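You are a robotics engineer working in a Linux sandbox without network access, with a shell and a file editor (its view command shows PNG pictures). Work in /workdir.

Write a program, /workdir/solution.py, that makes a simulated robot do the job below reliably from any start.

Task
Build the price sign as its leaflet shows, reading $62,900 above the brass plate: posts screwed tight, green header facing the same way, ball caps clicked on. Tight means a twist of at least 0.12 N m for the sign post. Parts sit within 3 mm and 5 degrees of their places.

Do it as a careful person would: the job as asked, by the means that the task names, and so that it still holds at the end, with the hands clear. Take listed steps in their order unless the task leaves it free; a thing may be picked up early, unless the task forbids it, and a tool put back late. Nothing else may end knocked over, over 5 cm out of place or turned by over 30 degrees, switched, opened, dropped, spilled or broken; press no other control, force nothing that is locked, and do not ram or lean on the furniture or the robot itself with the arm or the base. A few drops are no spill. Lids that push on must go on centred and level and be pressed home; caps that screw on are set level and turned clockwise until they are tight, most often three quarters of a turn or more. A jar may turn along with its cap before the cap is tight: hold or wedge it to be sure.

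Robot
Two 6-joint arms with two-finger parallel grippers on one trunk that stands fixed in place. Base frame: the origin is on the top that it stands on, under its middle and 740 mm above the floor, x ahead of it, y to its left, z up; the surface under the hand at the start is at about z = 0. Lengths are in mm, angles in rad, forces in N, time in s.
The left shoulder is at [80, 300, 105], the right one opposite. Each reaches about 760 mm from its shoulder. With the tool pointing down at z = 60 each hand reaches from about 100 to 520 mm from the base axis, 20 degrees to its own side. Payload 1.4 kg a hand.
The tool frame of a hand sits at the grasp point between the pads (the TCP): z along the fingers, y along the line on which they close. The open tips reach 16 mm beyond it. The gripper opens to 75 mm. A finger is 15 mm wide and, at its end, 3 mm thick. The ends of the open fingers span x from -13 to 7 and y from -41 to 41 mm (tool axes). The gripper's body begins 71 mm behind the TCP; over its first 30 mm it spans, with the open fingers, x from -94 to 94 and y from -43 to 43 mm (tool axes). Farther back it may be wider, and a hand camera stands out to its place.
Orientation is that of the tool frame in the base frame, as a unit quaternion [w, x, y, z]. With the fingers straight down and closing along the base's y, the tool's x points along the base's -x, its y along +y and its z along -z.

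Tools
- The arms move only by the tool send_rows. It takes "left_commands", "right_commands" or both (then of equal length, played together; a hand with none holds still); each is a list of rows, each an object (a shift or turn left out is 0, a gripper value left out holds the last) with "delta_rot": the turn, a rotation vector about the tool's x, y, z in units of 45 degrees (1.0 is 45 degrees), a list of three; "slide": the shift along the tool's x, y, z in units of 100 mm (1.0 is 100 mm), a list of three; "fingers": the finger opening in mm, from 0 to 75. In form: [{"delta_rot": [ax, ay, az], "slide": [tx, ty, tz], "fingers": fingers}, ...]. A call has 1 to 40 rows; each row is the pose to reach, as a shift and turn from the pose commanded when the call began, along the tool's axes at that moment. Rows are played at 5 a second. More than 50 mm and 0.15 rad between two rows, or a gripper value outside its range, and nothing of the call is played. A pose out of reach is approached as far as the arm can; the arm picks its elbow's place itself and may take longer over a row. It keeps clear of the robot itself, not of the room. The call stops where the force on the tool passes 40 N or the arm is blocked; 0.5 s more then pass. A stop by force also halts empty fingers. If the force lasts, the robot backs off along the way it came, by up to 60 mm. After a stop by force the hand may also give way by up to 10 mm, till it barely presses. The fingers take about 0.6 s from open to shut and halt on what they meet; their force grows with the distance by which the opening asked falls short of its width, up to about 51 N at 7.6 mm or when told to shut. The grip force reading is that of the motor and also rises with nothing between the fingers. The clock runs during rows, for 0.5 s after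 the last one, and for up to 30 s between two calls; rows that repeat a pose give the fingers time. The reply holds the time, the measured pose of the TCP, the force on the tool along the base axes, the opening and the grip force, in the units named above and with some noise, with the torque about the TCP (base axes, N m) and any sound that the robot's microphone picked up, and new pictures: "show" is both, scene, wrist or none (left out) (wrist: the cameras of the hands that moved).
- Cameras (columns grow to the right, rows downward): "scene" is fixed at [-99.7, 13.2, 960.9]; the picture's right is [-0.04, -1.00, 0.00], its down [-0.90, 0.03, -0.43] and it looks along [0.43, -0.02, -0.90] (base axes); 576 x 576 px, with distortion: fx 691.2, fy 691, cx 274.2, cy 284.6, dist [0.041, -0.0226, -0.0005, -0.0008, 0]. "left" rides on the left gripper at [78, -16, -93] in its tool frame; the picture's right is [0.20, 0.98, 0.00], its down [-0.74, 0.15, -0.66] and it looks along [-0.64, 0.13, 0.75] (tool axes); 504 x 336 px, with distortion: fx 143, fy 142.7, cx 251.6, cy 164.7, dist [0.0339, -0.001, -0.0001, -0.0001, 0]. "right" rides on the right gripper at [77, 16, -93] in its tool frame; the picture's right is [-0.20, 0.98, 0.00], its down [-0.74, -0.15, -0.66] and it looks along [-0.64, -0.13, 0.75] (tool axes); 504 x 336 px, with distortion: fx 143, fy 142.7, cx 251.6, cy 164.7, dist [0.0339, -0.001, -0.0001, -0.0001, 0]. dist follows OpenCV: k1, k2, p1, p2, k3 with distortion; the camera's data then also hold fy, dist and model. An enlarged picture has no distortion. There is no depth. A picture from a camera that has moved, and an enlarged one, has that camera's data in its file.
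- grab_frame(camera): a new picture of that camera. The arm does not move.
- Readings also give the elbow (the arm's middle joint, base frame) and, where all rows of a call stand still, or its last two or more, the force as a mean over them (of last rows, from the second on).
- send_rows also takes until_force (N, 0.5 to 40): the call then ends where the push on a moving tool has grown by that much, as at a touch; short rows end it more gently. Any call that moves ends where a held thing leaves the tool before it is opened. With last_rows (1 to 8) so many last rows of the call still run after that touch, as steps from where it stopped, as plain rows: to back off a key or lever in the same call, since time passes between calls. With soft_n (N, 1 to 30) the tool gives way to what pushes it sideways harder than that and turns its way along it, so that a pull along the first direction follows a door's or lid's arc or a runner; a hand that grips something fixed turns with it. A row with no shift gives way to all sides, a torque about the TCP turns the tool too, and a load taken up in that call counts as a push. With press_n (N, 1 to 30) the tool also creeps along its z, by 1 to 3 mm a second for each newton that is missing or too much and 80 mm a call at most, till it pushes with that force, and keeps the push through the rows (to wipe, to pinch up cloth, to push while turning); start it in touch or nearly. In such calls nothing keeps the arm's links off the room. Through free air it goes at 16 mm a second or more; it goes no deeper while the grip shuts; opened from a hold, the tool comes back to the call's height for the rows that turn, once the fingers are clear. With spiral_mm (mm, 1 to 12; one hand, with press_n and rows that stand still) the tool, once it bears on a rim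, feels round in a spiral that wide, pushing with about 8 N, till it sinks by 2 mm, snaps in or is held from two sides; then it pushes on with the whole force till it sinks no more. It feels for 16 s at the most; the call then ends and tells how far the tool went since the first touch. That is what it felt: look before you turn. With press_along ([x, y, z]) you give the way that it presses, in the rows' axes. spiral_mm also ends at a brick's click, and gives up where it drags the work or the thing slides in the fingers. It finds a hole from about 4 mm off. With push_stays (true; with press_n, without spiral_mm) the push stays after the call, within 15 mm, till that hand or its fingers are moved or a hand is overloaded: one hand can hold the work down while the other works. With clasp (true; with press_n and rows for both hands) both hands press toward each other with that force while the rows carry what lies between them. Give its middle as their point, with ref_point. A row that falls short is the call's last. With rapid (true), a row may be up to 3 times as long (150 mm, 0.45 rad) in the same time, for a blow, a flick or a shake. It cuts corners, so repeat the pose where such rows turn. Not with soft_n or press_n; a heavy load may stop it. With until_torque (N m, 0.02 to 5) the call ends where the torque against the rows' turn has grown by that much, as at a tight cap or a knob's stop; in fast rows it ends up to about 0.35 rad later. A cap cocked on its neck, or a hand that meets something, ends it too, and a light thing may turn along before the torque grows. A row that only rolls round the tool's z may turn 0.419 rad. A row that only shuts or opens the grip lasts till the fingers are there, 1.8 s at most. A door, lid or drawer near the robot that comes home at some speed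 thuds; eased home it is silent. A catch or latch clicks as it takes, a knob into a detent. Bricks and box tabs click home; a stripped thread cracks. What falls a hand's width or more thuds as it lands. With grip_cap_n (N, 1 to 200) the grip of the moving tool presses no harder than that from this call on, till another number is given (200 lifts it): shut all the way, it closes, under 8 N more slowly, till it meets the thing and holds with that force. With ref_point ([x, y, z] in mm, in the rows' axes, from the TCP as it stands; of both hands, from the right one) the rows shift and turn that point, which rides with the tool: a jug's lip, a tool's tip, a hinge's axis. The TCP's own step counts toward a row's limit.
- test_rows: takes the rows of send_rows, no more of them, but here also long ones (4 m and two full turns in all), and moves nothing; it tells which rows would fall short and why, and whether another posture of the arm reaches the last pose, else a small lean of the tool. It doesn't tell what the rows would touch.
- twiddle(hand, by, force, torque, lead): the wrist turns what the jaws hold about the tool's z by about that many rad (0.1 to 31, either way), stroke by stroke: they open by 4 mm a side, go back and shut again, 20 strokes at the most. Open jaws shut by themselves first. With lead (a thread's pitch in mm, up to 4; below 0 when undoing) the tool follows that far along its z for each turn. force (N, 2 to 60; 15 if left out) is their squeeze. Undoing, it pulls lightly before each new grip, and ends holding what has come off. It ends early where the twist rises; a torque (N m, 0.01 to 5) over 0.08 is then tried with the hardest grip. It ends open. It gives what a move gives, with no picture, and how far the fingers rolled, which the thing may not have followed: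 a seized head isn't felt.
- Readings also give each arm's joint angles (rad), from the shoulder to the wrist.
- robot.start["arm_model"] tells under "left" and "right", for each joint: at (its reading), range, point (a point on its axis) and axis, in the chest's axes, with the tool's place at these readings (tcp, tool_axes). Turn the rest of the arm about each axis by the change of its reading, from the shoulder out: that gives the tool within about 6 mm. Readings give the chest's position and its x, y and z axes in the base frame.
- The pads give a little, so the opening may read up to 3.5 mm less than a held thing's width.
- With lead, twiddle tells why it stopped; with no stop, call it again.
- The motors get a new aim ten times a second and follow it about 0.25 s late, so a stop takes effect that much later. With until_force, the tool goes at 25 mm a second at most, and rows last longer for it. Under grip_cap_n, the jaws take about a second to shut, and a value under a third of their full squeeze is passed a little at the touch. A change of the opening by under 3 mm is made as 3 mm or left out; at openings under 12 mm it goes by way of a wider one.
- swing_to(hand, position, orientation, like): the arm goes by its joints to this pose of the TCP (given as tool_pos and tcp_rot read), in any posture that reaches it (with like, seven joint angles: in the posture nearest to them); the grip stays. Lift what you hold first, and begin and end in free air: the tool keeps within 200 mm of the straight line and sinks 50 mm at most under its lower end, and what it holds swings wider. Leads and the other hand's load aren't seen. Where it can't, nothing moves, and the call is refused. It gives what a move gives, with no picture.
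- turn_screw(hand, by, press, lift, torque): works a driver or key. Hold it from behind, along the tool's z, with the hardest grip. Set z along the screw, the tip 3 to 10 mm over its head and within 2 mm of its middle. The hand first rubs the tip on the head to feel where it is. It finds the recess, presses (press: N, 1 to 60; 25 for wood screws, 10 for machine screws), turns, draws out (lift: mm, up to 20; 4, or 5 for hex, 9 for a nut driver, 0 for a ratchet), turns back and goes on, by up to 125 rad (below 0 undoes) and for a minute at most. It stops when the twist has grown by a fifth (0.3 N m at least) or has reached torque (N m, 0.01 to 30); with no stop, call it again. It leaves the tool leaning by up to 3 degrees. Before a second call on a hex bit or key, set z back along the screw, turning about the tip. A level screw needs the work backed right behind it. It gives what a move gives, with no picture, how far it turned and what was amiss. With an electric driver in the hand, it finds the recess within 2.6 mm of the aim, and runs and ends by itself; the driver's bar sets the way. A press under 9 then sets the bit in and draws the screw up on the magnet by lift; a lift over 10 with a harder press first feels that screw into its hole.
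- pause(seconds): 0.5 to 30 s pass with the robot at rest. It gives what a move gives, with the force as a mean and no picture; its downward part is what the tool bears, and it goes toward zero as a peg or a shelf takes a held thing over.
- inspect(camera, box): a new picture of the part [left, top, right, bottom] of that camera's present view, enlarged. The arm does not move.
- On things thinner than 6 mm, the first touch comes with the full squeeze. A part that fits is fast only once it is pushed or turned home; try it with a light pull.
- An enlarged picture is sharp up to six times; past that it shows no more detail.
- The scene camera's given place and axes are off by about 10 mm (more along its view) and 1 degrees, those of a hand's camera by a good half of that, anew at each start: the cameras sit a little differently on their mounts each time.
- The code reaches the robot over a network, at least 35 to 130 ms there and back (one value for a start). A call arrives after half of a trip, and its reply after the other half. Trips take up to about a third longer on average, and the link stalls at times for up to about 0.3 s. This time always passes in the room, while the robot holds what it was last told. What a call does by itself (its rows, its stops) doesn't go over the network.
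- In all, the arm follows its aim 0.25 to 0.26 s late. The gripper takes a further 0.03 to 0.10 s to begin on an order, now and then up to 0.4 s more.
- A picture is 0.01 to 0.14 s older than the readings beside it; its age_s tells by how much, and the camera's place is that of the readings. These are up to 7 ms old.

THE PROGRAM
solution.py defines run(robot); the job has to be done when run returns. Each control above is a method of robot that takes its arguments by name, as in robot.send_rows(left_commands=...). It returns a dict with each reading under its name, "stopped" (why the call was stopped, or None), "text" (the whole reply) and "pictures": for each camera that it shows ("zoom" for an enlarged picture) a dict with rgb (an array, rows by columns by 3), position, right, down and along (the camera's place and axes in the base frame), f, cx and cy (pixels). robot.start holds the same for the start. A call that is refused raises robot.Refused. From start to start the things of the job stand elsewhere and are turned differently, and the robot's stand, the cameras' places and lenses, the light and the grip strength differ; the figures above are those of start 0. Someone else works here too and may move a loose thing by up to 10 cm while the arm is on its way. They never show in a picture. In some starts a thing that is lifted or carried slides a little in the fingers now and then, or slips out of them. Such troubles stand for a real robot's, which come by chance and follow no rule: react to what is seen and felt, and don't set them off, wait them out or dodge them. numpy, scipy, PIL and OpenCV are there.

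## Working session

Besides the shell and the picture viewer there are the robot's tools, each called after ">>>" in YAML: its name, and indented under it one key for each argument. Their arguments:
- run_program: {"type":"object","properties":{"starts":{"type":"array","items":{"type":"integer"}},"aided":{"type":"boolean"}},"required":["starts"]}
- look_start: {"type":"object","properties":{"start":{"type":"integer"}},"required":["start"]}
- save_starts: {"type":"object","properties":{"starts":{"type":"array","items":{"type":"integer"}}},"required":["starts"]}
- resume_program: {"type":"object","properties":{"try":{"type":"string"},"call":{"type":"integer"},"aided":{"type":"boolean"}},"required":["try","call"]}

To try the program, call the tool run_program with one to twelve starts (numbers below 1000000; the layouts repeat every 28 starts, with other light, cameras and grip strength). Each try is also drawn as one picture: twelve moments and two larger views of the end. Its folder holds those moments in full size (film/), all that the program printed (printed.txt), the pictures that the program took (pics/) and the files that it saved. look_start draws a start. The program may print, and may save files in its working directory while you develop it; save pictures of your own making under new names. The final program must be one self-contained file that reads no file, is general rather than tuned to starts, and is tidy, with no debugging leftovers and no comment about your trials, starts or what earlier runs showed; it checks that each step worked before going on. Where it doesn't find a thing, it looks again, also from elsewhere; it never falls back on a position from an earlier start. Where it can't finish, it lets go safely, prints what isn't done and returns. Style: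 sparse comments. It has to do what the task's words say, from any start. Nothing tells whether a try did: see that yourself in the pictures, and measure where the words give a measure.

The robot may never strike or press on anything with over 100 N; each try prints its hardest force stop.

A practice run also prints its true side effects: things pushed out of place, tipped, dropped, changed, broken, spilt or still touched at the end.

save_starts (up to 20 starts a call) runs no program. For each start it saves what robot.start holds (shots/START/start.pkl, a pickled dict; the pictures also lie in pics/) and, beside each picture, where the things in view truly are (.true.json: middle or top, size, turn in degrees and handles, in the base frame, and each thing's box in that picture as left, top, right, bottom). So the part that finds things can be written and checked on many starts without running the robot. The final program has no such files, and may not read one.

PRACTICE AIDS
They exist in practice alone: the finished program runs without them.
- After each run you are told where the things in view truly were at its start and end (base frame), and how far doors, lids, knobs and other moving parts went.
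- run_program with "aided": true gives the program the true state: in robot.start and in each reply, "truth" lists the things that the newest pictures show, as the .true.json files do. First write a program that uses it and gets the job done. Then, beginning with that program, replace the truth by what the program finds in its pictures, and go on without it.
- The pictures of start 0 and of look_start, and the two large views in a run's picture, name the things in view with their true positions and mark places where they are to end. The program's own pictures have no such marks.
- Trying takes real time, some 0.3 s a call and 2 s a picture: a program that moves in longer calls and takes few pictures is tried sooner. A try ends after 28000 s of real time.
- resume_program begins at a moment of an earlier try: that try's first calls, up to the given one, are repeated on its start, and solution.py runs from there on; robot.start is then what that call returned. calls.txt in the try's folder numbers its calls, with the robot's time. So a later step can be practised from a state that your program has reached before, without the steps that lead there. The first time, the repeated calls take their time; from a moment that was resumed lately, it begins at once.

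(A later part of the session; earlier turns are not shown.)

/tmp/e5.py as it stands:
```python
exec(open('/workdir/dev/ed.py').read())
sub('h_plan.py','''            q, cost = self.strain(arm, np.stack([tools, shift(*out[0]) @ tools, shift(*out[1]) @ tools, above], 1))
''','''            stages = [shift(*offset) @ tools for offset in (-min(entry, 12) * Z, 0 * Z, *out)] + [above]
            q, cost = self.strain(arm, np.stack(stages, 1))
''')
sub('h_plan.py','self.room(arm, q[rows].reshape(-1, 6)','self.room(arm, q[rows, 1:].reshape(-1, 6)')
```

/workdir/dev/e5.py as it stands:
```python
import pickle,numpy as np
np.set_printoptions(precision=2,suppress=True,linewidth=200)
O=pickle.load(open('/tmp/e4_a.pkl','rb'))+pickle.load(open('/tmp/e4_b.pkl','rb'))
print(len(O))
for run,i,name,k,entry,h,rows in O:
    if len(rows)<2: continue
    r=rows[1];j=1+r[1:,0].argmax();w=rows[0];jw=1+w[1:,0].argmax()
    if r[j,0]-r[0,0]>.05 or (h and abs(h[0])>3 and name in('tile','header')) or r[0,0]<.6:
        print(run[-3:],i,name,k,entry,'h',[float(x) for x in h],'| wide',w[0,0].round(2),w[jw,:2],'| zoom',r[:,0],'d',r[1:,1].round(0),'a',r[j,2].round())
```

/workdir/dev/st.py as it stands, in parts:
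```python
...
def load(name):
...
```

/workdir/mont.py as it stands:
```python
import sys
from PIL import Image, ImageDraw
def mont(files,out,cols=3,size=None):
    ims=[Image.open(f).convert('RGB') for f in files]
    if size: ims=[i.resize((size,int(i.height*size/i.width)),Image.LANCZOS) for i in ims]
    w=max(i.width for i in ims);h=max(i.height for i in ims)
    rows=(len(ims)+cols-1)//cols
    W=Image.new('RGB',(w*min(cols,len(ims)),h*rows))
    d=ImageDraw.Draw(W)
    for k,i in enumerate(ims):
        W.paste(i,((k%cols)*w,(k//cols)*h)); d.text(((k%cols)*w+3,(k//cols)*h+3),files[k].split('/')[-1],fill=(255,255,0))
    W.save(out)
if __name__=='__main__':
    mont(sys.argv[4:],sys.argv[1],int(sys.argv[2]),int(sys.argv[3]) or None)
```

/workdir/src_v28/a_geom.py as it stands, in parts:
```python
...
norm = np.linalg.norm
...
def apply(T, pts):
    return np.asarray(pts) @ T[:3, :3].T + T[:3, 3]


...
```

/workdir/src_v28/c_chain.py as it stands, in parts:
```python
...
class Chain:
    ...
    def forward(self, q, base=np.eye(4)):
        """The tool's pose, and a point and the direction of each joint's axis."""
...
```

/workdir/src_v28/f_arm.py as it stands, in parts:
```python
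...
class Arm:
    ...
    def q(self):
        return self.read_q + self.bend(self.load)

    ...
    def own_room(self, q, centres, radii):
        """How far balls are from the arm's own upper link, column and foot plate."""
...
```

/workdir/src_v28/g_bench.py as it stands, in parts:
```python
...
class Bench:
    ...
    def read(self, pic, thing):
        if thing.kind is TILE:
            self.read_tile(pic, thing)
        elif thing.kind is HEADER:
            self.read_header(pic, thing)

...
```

```bash
cd /workdir && cat dev/e4.py dev/replay.py; python3 dev/e5.py 2>&1 | tail -20; cat dev/st.py; cat sh.sh
```

```text
exec(open('/workdir/dev/replay.py').read())
def go(run):
    R=Replay(run);J=Job(R);b=J.bench;B=b.belief;ch=b.check;put=J.put;st={}
    def check(pics,things,lm=()):
        t=things[0] if things else None
        if st.get('n',9)<3 and t and t.parent in b.arms:
            st['n']+=1;keep=B.state();dice=b.dice.bit_generator.state;res=[]
            b.observe(pics,[x for x in(*things,*lm) if x is not t]);base=B.state()
            down=-t.parent.pose[2,:3]*[1,0,1]
            for d in(None,0,5,10,15):
                B.restore(base);x0=B.x[t.at].copy()
                if d is not None: t.loosen(b.freedom(t)/2);B.x[t.at[:3]]+=d*down
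                s=B.observe(pics,[t],b.blockers()).get(t,0);dx=B.x[t.at]-x0
                res.append((s,dx[:3]@down,dx[4]/DEG))
            st['rows'].append(res);B.restore(keep)
        return ch(pics,things,lm)
    def put2(arm,site,hold,fit):
        st.update(n=0,rows=[],h=[]);t=arm.held;i=R.i
        def fit2(l):
            st['n']=9;r=fit(l);st['h'].append(round(l.offset()[2],1));return r
        try: put(arm,site,hold,fit2)
        finally:
            st['n']=9;OUT.append((run,i,t.name,t.grasp,site.entry,st['h'],np.array(st['rows'])))
    b.check=check;J.put=put2
    try: J.build()
    except BaseException as e: print(run,'END',R.i,repr(e)[:80])
OUT=[]
for n in sys.argv[2:]: go('028_start'+n)
pickle.dump(OUT,open('/tmp/e4_%s.pkl'%sys.argv[1],'wb'))
exec(open('/workdir/dev/lib.py').read())
class Replay:
    """Feeds recorded replies to the program: moves in order, pictures from the same standstill."""
    class Refused(Exception): pass
    def __init__(s,run):
        s.start,s.rec=records(run);s.i=0;s.used=set()
    def block(s):
        j=s.i
        while j<len(s.rec) and s.rec[j][0]!='send_rows': j+=1
        return j
    def send_rows(s,**kw):
        j=s.block();n,k,r=s.rec[j];s.i=j+1
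        assert ('left_commands' in k)==('left_commands' in kw),(j,'side')
        return r
    def test_rows(s,**kw):
        for j in range(s.i,s.block()):
            if s.rec[j][0]=='test_rows' and j not in s.used: s.used.add(j);return s.rec[j][2]
        return {'text':'ok'}
    def grab_frame(s,camera):
        return next(r for n,k,r in s.rec[s.i:s.block()] if n=='grab_frame' and k['camera']==camera)
    def inspect(s,camera,box):
        c=[(np.abs(np.subtract(k['box'],box)).sum(),j) for j,(n,k,r) in enumerate(s.rec) if s.i<=j<s.block() and n=='inspect' and k['camera']==camera]
        return s.rec[min(c)[1]][2]

    def pause(s,**kw):
        for j in range(s.i,s.block()):
            if s.rec[j][0]=='pause' and j not in s.used: s.used.add(j);return s.rec[j][2]
        return s.rec[s.i-1][2]
218 66 tile 6 13.5 h [-0.4] | wide 0.74 [ 0.66 -0.43] | zoom [0.83 0.88 0.72 0.42 0.33] d [-1.  3.  9. 15.] a -2.0
218 141 tile 6 13.5 h [-0.6] | wide 0.54 [ 0.57 -0.32] | zoom [0.64 0.72 0.61 0.39 0.34] d [-0.  3. 10. 15.] a -1.0
218 217 tile 5 13.5 h [-0.1] | wide 0.75 [ 0.78 -0.4 ] | zoom [0.78 0.86 0.7  0.38 0.32] d [-1.  3. 10. 15.] a -1.0
218 290 post 0 11.5 h [3.7] | wide 0.75 [ 0.93 -1.34] | zoom [0.73 0.91 0.68 0.54 0.59] d [-2.  2.  9. 15.] a -1.0
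218 537 header 3 0 h [-0.5] | wide 0.82 [0.9  3.81] | zoom [0.82 0.83 0.87 0.78 0.66] d [ 0.  3.  9. 15.] a 2.0
218 572 header 8 24 h [0.9] | wide 0.46 [0.71 4.96] | zoom [0.6  0.73 0.76 0.63 0.47] d [ 1.  4.  8. 14.] a 1.0
199 69 tile 6 13.5 h [1.0] | wide 0.73 [ 0.67 -0.69] | zoom [0.69 0.79 0.66 0.38 0.29] d [-2.  3. 10. 15.] a -2.0
199 103 tile 6 13.5 h [0.9] | wide 0.73 [ 0.73 -0.54] | zoom [0.74 0.8  0.67 0.33 0.34] d [-1.  3. 10. 15.] a -2.0
199 138 tile 5 13.5 h [0.2] | wide 0.78 [ 0.85 -0.44] | zoom [0.75 0.82 0.64 0.38 0.31] d [-1.  4. 10. 15.] a -1.0
199 221 tile 5 13.5 h [0.2] | wide 0.74 [ 0.85 -0.49] | zoom [0.71 0.89 0.69 0.45 0.36] d [-2.  4.  9. 15.] a -1.0
205 102 tile 0 0 h [] | wide 0.61 [ 0.71 10.06] | zoom [0.37 0.51 0.6  0.62 0.74] d [ 0.  5. 10. 14.] a -0.0
205 144 tile 0 0 h [] | wide 0.5 [ 0.67 10.04] | zoom [0.39 0.52 0.62 0.62 0.71] d [ 0.  6. 10. 14.] a -1.0
205 157 tile 0 11 h [17.8, 18.5] | wide 0.68 [0.73 9.92] | zoom [0.41 0.6  0.6  0.67 0.45] d [-0.  5. 10. 14.] a -1.0
205 789 tile 6 11 h [1.8] | wide 0.67 [ 0.58 -0.3 ] | zoom [0.6  0.75 0.56 0.6  0.51] d [-1.  4.  9. 14.] a -1.0
205 863 tile 5 13.5 h [0.5] | wide 0.93 [0.96 4.5 ] | zoom [0.75 0.9  0.89 0.78 0.62] d [ 1.  3.  9. 15.] a -1.0
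205 899 tile 5 13.5 h [-0.1] | wide 0.72 [0.96 0.1 ] | zoom [0.73 0.96 0.99 0.8  0.76] d [ 0.  3.  9. 14.] a -1.0
205 938 tile 5 11 h [3.0] | wide 0.7 [ 0.67 -0.63] | zoom [0.58 0.87 0.68 0.35 0.29] d [-1.  4. 10. 15.] a -2.0
205 975 tile 1 13.5 h [0.2] | wide 0.67 [0.79 0.44] | zoom [0.72 0.96 0.83 0.8  0.65] d [ 0.  3.  9. 15.] a -3.0
205 1213 post 0 11.5 h [4.0] | wide 0.96 [ 0.96 -0.16] | zoom [0.76 0.83 0.55 0.5  0.39] d [-1.  3.  8. 15.] a -0.0
205 1487 header 3 24 h [3.2] | wide 0.71 [0.85 4.46] | zoom [0.77 0.83 0.87 0.77 0.63] d [ 1.  4.  7. 15.] a 2.0
exec(open('/workdir/dev/lib.py').read())
class Stub:
    class Refused(Exception): pass
    def __init__(s,start): s.start=start
    def test_rows(s,**k): return {'text':'ok'}
def load(name):
    S=pickle.load(open(f'/workdir/runs/{name}.pkl' if '/' in name else f'/workdir/v/st_{name}.pkl','rb'));J=Job(Stub(S['start']));b=J.bench;k=len(b.belief.x)-len(S['state'][0]);b.belief.restore((np.pad(S['state'][0],(0,k)),np.pad(S['state'][1],(0,k))));b.sides=S['sides']
    for t,(p,t.pivot,t.rest,t.sign,t.former_sign,t.former_place,t.grasp) in zip(b.things,S['frames']):
        t.parent=None if p is None else b.belief if p=='w' else (b.arms if p[0]=='a' else b.things)[p[1]]
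    for a,v in zip(b.arms,S['arms']):
        a.read,a.read_q,a.load,a.gap,a.angles,a.barred,h=v;a.cache=None;a.held=h and b.things[h];a.aim=a.read
        for s,f in a.fingers.items(): f.attach(a,shift(y=s*a.gap/2),0)
    J.done={k:b.things[v] for k,v in S['done'].items()}
    return J,b,J.planner,S
#!/bin/bash
# sh.sh run pattern before after [occurrence]
f=$(ls -d /workdir/runs/$1|head -1)/log.txt
sed -E "s/stops so far: [0-9]+, the hardest at [0-9]+ N//; s/(right|left) joints allow[^]]*\]//g; s/; the commanded pose (now lies|is now).* ([0-9.]+)$/ \2/; s/stopped in row ([0-9]+) \((left|right) hand\): /STOP\1 /; s/the force on the tool changed by as much as was asked/force/; s/ M \[[^]]*\]//; s/ rows \{\}/r/; s/ None / /; s/'//g; s/  +/ /g; s/out of reach, approached as far as the arm can/OOR/; s/\(1 is at the shoulder\)//" $f | grep -vE "^ #[0-9]+ send_rows *$|^ #[0-9]+ send_rows +STOP| route|^ \[\]|^ saw \{[a-z]*: [0-9.]*\}$|every row is in reach${SKIP:+|$SKIP}" > /tmp/sh.txt
n=$(grep -n -E "$2" /tmp/sh.txt | sed -n "${5:-1}p" | cut -d: -f1)
sed -n "$((n-$3>0?n-$3:1)),$((n+$4))p" /tmp/sh.txt | cut -c1-${W:-170}
```

```bash
cd /workdir && grep -n "TROUBLE\|STEP" runs/028_start216/log.txt | tail -8; ./sh.sh 028_start216 "TROUBLE" 25 3 | cut -c1-220
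```

```text
652:STEP tile 6
758:STEP left post
1100:STEP right post
1353:STEP header
1434:STEP left cap
1559:STEP right cap
1611:TROUBLE the cap is not where it was #1
1717:STEP right cap
 saw {cap: 0.96, post: 0.63}
 snap 152 left
 FINAL [ 0.01 0.07 1.5 -0.01 -0. -0.52]
STEP right cap
 left 16r at [339.7 328.5 266.6] F [-0.9 -0.6 -2.1] gap 47.0 685.1
 left 16r at [174.8 625.8 267.1] F [1. 2.5 2.9] gap 47.0 689.0
 #635 test_rows right hand would fall short: row 20 (row 20: the arm would meet the robots body; short by 10.0 mm and 0.052 rad; no clear posture reaches the last pose fr
 #642 test_rows right hand would fall short: row 20 (row 20: the arm would meet the robots body; short by 8.0 mm and 0.035 rad; no clear posture reaches the last pose fro
BARRED [array([ 0.11, -0.87, 2.46, 0.84, 1.04, -0.51]), array([-1.04, -0.08, 2.49, 1.26, 1.24, 0.54])]
PICK cap right 6 [ 151.8 -289.5 10.4]
 right 24 rows {show: wrist} at [ 150.2 -319. 52.1] F [ 0.4 -0.5 1. ] gap 47.4 695.6
 saw {cap: 0.0, plinth: 0.69, rack: 0.97, post: 1.0}
 saw {plinth: 0.69, rack: 0.97, post: 1.0}
 snap 153 right
 saw {plinth: 0.69, rack: 0.97, post: 1.0}
 snap 154 right
 RETRIED cap 0.0 [0.0, 0.0, 0.0, 0.0] 0.0
 snap 155 right
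 right 1r at [ 151.3 -316.8 53. ] F [ 0.3 -0.9 -1. ] gap 47.4 697.0
 err [ 0.41 -0.29 -0.24] [ 0.17 -0.4 -0.12]
 snap 156 right
 saw {}
 snap 157 right
 RETRIED cap 0.0 [0.0, 0.0, 0.0, 0.0] 0.0
 snap 158 right
TROUBLE the cap is not where it was #1
 #654 pause 
 #655 send_rows right hand OOR: row 3 (row 3: the arm would meet the robots body; short by 6.0 mm and 0.0 rad) 
 right 3r at [ 152.9 -316.8 82. ] F [-0.3 0.8 -1.8] gap 47.4 700.2
```

```bash
cd /workdir && ls runs/028_start216 | grep -v "^s[0-9]" ; python3 mont.py v/a.png 3 480 runs/028_start216/s153.jpg runs/028_start216/s156.jpg runs/028_start216/s159.jpg runs/028_start216/s16[0-8].jpg; ./sh.sh 028_start216 "TROUBLE" 0 110 | grep -i "small\|cap\|slid" | cut -c1-200 | head -30
```

```text
calls.txt
film
film.png
log.txt
pics
printed.txt
rec.pkl
solution.py
st1.pkl
TROUBLE the cap is not where it was #1
slid plinth [-0. 0. 0.]
slid rack [ 0. 0. -0.]
small cap 0 1.0 0 [0.93] [ 151. -237. 12.] [-1. 0. 0.09] True
small cap 1 1.0 0 [0.92] [ 151. -237. 10.] [-0.98 -0.1 0.14] True
 saw {plinth: 0.74, rack: 0.62, post: 1.0, header: 0.33, cap: 0.93}
 saw {plinth: 0.72, rack: 0.59, post: 0.92, cap: 0.93}
small cap 0 1.0 0 [0.96 0.89] [ 151. -237. 12.] [-1. 0. 0.09] True
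small cap 1 1.0 0 [0.92 0.91] [ 151. -237. 11.] [-0.98 -0.11 0.14] True
small cap 0 0.81 0 [0.37 0.35] [ 151. -235. 18.] [0. 0. 1.] True
small cap 1 0.81 0 [0.74 0.54] [ 152. -239. 12.] [0.06 0.26 0.97] True
small cap 0 1.0 1 [0.94 0.9 ] [ 151. -237. 12.] [-1. 0. 0.09] True
small cap 1 1.0 1 [0.91 0.91] [ 151. -237. 11.] [-0.99 -0.03 0.13] True
small cap 0 0.72 1 [0.51 0.24] [ 154. -238. 18.] [0. 0. 1.] True
small cap 1 0.72 1 [0.59 0.4 ] [ 153. -239. 16.] [-0.12 -0.02 0.99] True
 saw {plinth: 0.99, rack: 0.91, post: 0.88, header: 0.46, cap: 1.0}
 saw {plinth: 0.99, rack: 0.94, post: 0.94, header: 0.67, cap: 0.88}
 saw {plinth: 0.81, rack: 0.9, post: 1.0, header: 0.78, cap: 0.79}
 saw {plinth: 0.48, rack: 0.36, post: 0.0, header: 0.48, cap: 0.95}
 saw {plinth: 0.46, rack: 0.38, post: 0.45, header: 0.45, cap: 0.95}
 saw {plinth: 0.46, post: 0.43, header: 0.45, cap: 0.98}
 saw {plinth: 0.57, rack: 0.66, header: 0.46, cap: 0.88}
STEP right cap
PICK cap right 6 [ 148.5 -219.2 10.4]
 saw {cap: 0.97, plinth: 0.69, rack: 0.88, post: 0.91, header: 0.61}
 saw {cap: 0.92, plinth: 0.67, post: 0.54}
 saw {cap: 0.87, plinth: 0.78}
```

View /workdir/v/a.png

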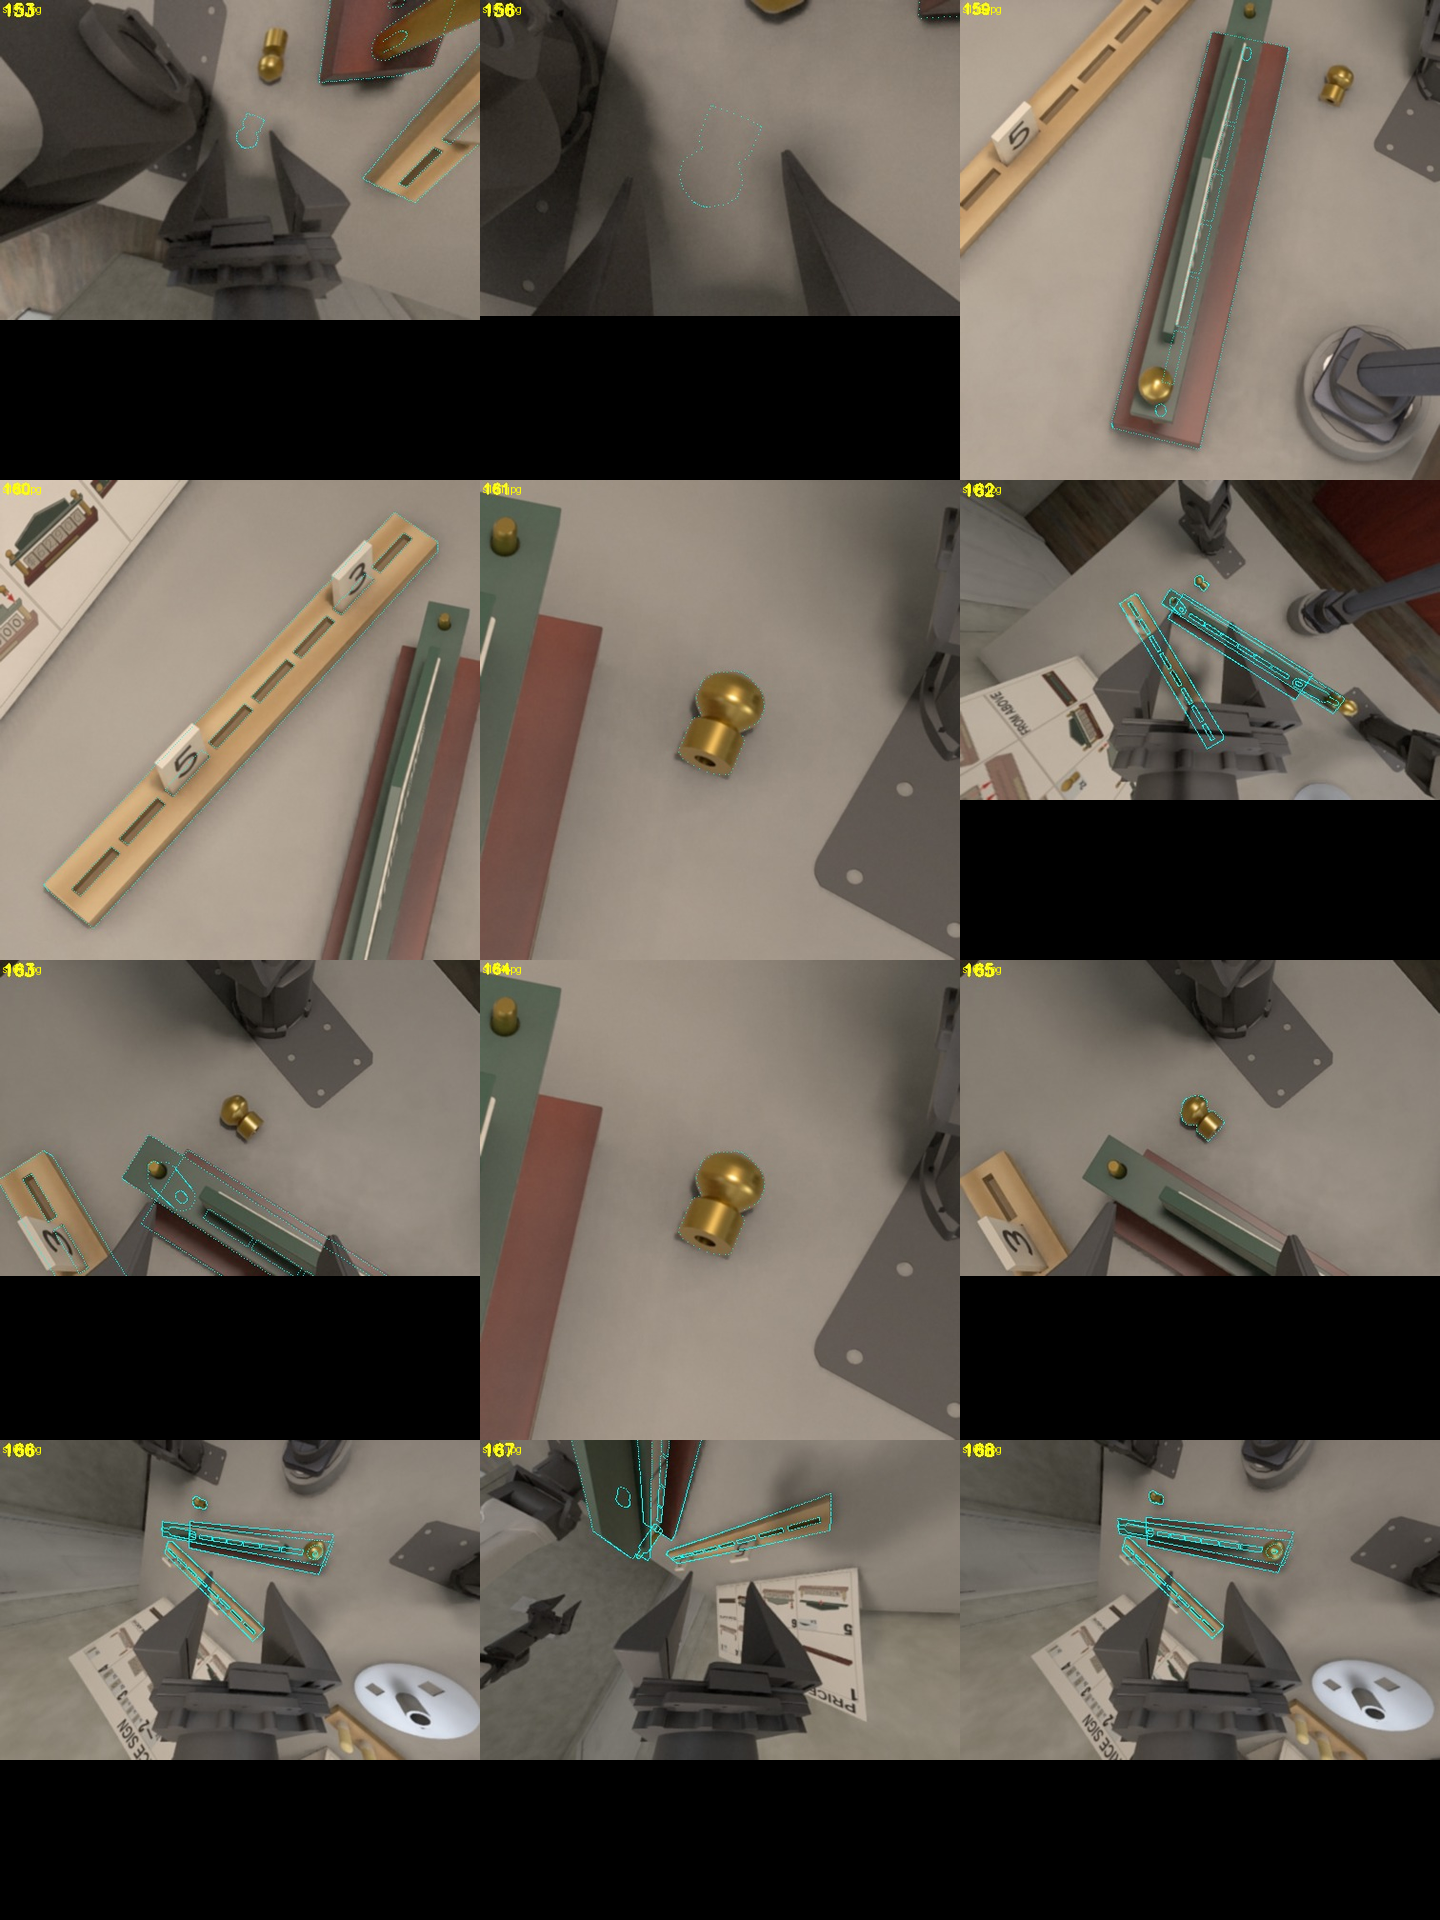

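```bash
cd /workdir && grep -n "TROUBLE" runs/028_start196/log.txt runs/028_start220/log.txt runs/028_start197/log.txt; SKIP="snap|err" ./sh.sh 028_start196 "TROUBLE the cap" 75 2 | grep -v " right [0-9]*r\| left [0-9]*r" | cut -c1-200; echo; SKIP="snap" ./sh.sh 028_start220 "TROUBLE" 22 6 | cut -c1-200
```

```text
runs/028_start196/log.txt:1847:TROUBLE the header would not go into its place #1
runs/028_start196/log.txt:2321:TROUBLE the cap would not go into its place #2
runs/028_start220/log.txt:1279:TROUBLE the right arm fell short #1
runs/028_start197/log.txt:1863:TROUBLE the right arm was stopped: stopped in row 15 (right hand): the arm was blocked; the commanded pose is now the measured one #1
 left [ 1.29 -1.39 2.31 -0.54] [-0.6 0.5 1.7]
 press 11 [-1.5 0.1 -2. ]
 press 11 [-0.9 -0. -2.3]
 press 16 [-1.9 -0.5 -2.3]
 press 16 [-1.6 -1. -2.6]
 press 21 [-1.4 1. -2.2]
 press 21 [-1.7 0.5 -2.6]
 press 26 [-0.7 0.9 -1.9]
 press 26 [-1.4 0.2 -2.4]
 saw {cap: 0.82, post: 0.56, header: 0.56}
 left [ 3.35 -5.76 2.71 -1.14] [-2.2 0.5 6.3]
 left [ 3.35 -5.76 2.71 -1.14] [-2.2 0.5 6.3]
 saw {cap: 0.85, post: 0.96, header: 0.83}
 saw {cap: 0.77, rack: 0.96, post: 0.96, header: 0.85}
 saw {cap: 0.86, rack: 0.76, post: 0.87, header: 0.87}
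 left 3 rows {until_force: 6} at [140.7 87.9 148.2] F [ 1.3 -0.1 2. ] gap 23.0 1085.0
 left [-0.02 -1.08 12.71 -0.09] [-0.4 -0.5 0.9]
 press 6 [ 0.4 -0.3 -2.8]
 press 6 [ 0.9 0.1 -5. ]
 press 6 [ 0.8 -0.2 -6.7]
 press 6 [ 1.4 -0.1 -8.8]
 press 6 [ 1.4 0.1 -10.1]
 press 6 [ 1.5 -0.3 -11.7]
 press 6 [ 1.2 -0.3 -12.1]
 left [ 2.36 -1.91 3.3 0.49] [-0.9 1.2 2.7]
 press 11 [-0.6 0.3 -2.7]
 press 11 [-0.6 0.4 -3.4]
 press 11 [-0.6 0.4 -3.3]
 press 16 [-1.9 -0.1 -2. ]
 press 16 [-0.9 -0.2 -2.2]
 press 21 [-1.4 0. -2.8]
 press 21 [-1.5 -0.4 -3.2]
 press 26 [-1.8 -0.3 -2.2]
 press 26 [-1.4 -0.2 -2.5]
 saw {cap: 0.67, post: 0.5, header: 0.79}
 left [ 2.23 -5.39 3.29 -0.5 ] [-2. -0.6 5.5]
 left [ 2.23 -5.39 3.29 -0.5 ] [-2. -0.6 5.5]
 saw {cap: 0.88, post: 0.43, header: 0.81}
TROUBLE the cap would not go into its place #2
 #903 pause 

 rel [ 0.46 1.82 4.29 -0. -0. -0.47]
 left [ -1.84 -0.39 4.29 -27.15] [1.3 1.4 0. ]
 right 3r at [ 152.5 -249.2 94.7] F [ 0.6 -0.6 -1. ] gap 42.3 503.2
 right 5r at [ 151.2 -248.1 150. ] F [ 0.2 -0.3 -1.3] gap 42.3 504.8
 saw {post: 0.73, plinth: 0.39, rack: 1.0}
 saw {post: 0.74, rack: 1.0}
PICK post right 0 [ 154.9 -249.6 29.8]
 right 23 rows {show: wrist} at [ 155.3 -250.2 152.2] F [ 0.1 -0.6 -1.2] gap 42.3 510.7
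 saw {post: 0.83, plinth: 0.76, rack: 0.87, header: 0.95, cap: 0.67}
 right 1r at [ 154.6 -249.5 150. ] F [0.6 0.3 0.6] gap 42.3 511.9
 err [-0.09 0.11 -0.45] [0.13 0.08 0.22]
 saw {post: 0.81, plinth: 0.55, rack: 0.98}
 right 7 rows {until_force: 15} at [ 154.2 -249.1 96.3] F [-0.6 -0.5 2.6] gap 42.1 515.0
 err [-0.3 0.45 0.64] [-0. 0.51 -0.29]
 saw {post: 0.42, plinth: 0.48, rack: 0.9}
 right 1r at [ 154.2 -249.4 96.1] F [ 0.1 -0.3 3.8] gap 42.3 516.0
 err [-0.08 0.32 0.29] [0.04 0.02 0.27]
 right 3r at [ 159.9 -246.3 95.6] F [2.6 1.7 7.5] gap 33.1 517.3
 saw {post: 0.81, plinth: 0.92, rack: 0.84}
 #477 send_rows right hand OOR: row 1 (row 1: the arm would meet the robots body; short by 5.0 mm and 0.017 rad) 
 right 2r at [ 160. -246.7 95.8] F [1.2 0.9 6.2] gap 33.1 518.4
 err [ 7.72 3.8 -1.04] [ 0.07 -1.87 -0.09]
TROUBLE the right arm fell short #1
 #478 pause 
 right 3r at [ 152.7 -251. 130.4] F [-0.9 -0.7 -0.9] gap 33.1 521.1
 right 22r at [ 173.9 -631.3 265.5] F [ 0.5 -2.8 2.3] gap 33.1 526.1
slid plinth [0.9 1.2 0. ]
slid rack [0. 0. 0.]
slid header [0. 0. 0.]
```

```bash
cd /workdir && export OMP_NUM_THREADS=1 OPENBLAS_NUM_THREADS=1 && cat src/c_chain.py && cat > /tmp/t1.py <<'E'
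exec(open('/workdir/dev/st.py').read())
J,b,P,S=load('028_start197/st1')
a=b.arms[1];t=a.held
pts=apply(t.pose,t.shape.skin);print(len(pts),a.q,t.grasp)
print('own',a.own_room(a.q[None],pts[None],np.zeros(len(pts))))
p=a.forward(a.q)[1];print(p)
for j in range(5):
    A,B=p[j],p[j+1]
    if norm(B-A)<1: continue
    s=np.clip((pts-A)@(B-A)/((B-A)@(B-A)),0,1);print(j,norm(pts-A-s[:,None]*(B-A),axis=1).min())
E
python3 /tmp/t1.py
```

```text
# ---------------------------------------------------------------- kinematics

class Chain:
    """The kinematics of one arm as its model gives them; all methods take batches."""

    JOINTS = [0, 1, 3, 4, 5, 6]

    def __init__(self, start, side):
        model = start["arm_model"][side]
        chest = pose(np.array(start["chest axes"], float).T, start["chest position"])
        self.at = np.array(model["at"])[self.JOINTS]
        self.limits = np.array(model["range"])[self.JOINTS].T
        self.points = apply(chest, np.array(model["point"])[self.JOINTS])
        self.axes = unit(np.array(model["axis"])[self.JOINTS] @ chest[:3, :3].T)
        self.home = pose(upright(chest[:3, :3] @ np.array(model["tool_axes"]).T), apply(chest, model["tcp"]))
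        p, a = self.points, self.axes
        self.wrist = p[5] + a[5] * ((p[4] - p[5]) @ a[5])

    def forward(self, q, base=np.eye(4)):
        """The tool's pose, and a point and the direction of each joint's axis."""
        q = np.asarray(q, float)
        T = np.broadcast_to(base, q.shape[:-1] + (4, 4))
        points, axes = [], []
        for j, (p, a) in enumerate(zip(self.points, self.axes)):
            points.append(T[..., :3, :3] @ p + T[..., :3, 3])
            axes.append(T[..., :3, :3] @ a)
            angle, K = (q[..., j] - self.at[j])[..., None, None], skew(a)
            link = np.zeros(T.shape)
            link[..., :3, :3] = np.eye(3) + np.sin(angle) * K + (1 - np.cos(angle)) * (K @ K)
            link[..., :3, 3], link[..., 3, 3] = p - link[..., :3, :3] @ p, 1
            T = T @ link
        return T @ self.home, np.stack(points, -2), np.stack(axes, -2)

    def inverse(self, T):
        """Joint angles with the elbow up; not a number where the pose is out of reach."""
        p, a = self.points, self.axes
        ahead = unit(np.cross(a[1], Z))
        side = np.cross(Z, ahead)
        move = T @ inv(self.home)
        wrist = move[..., :3, :3] @ self.wrist + move[..., :3, 3] - p[0]
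        bearing = np.arctan2(wrist @ side, wrist @ ahead)
        c, s = np.cos(bearing), np.sin(bearing)
        roll = move[..., :3, :3] @ a[5]

        def plane(v):
            return v @ ahead + 1j * v[..., 2]

        def turned(v):
            return c * (v @ ahead) + s * (v @ side) + 1j * v[..., 2]

        pitch = -np.angle(turned(roll) / plane(a[5]))
        across = np.arcsin(np.clip(c * (roll @ side) - s * (roll @ ahead), -1, 1))
        upper, fore = plane(p[2] - p[1]), plane(p[3] - p[2])
        span = turned(wrist) - plane(self.wrist - p[3]) * np.exp(-1j * pitch) - plane(p[1] - p[0])
        cosine = (abs(span) ** 2 - abs(upper) ** 2 - abs(fore) ** 2) / (2 * abs(upper) * abs(fore))
        elbow = np.arccos(np.where(abs(cosine) < 0.985, cosine, np.nan)) + np.angle(fore / upper)
        with np.errstate(invalid="ignore"):
            shoulder = -np.angle(span / (upper + fore * np.exp(-1j * elbow)))
        q = self.at + np.stack([bearing * np.sign(a[0, 2]), shoulder, elbow, pitch - shoulder - elbow,
                                (across - np.arcsin(a[5] @ side)) * np.sign(np.cross(a[4], a[5]) @ side), 0 * c], -1)
        short = self.forward(q)[0]
        q[..., 5] += np.sign(a[5] @ self.home[:3, 2]) * np.arctan2((short[..., :3, 1] * T[..., :3, 0]).sum(-1),
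                                                                  (short[..., :3, 0] * T[..., :3, 0]).sum(-1))
        return q

    def margin(self, q):
        return np.nan_to_num(np.minimum(q - self.limits[0], self.limits[1] - q).min(-1), nan=-9.)
168 [ 0.81 -0.62  2.06  1.03  2.09  0.48] 10
own [13.71]
[[  59.14 -298.07   65.43]
 [  72.68 -283.43  106.35]
 [ -35.24 -391.99  321.52]
 [ 127.52 -222.04  412.39]
 [ 181.11 -167.1   378.51]
 [ 185.67 -188.35  330.29]]
0 65.71011883928787
1 65.71011883928787
2 221.38739017092675
3 164.46684327712254
4 118.02541803348824
```

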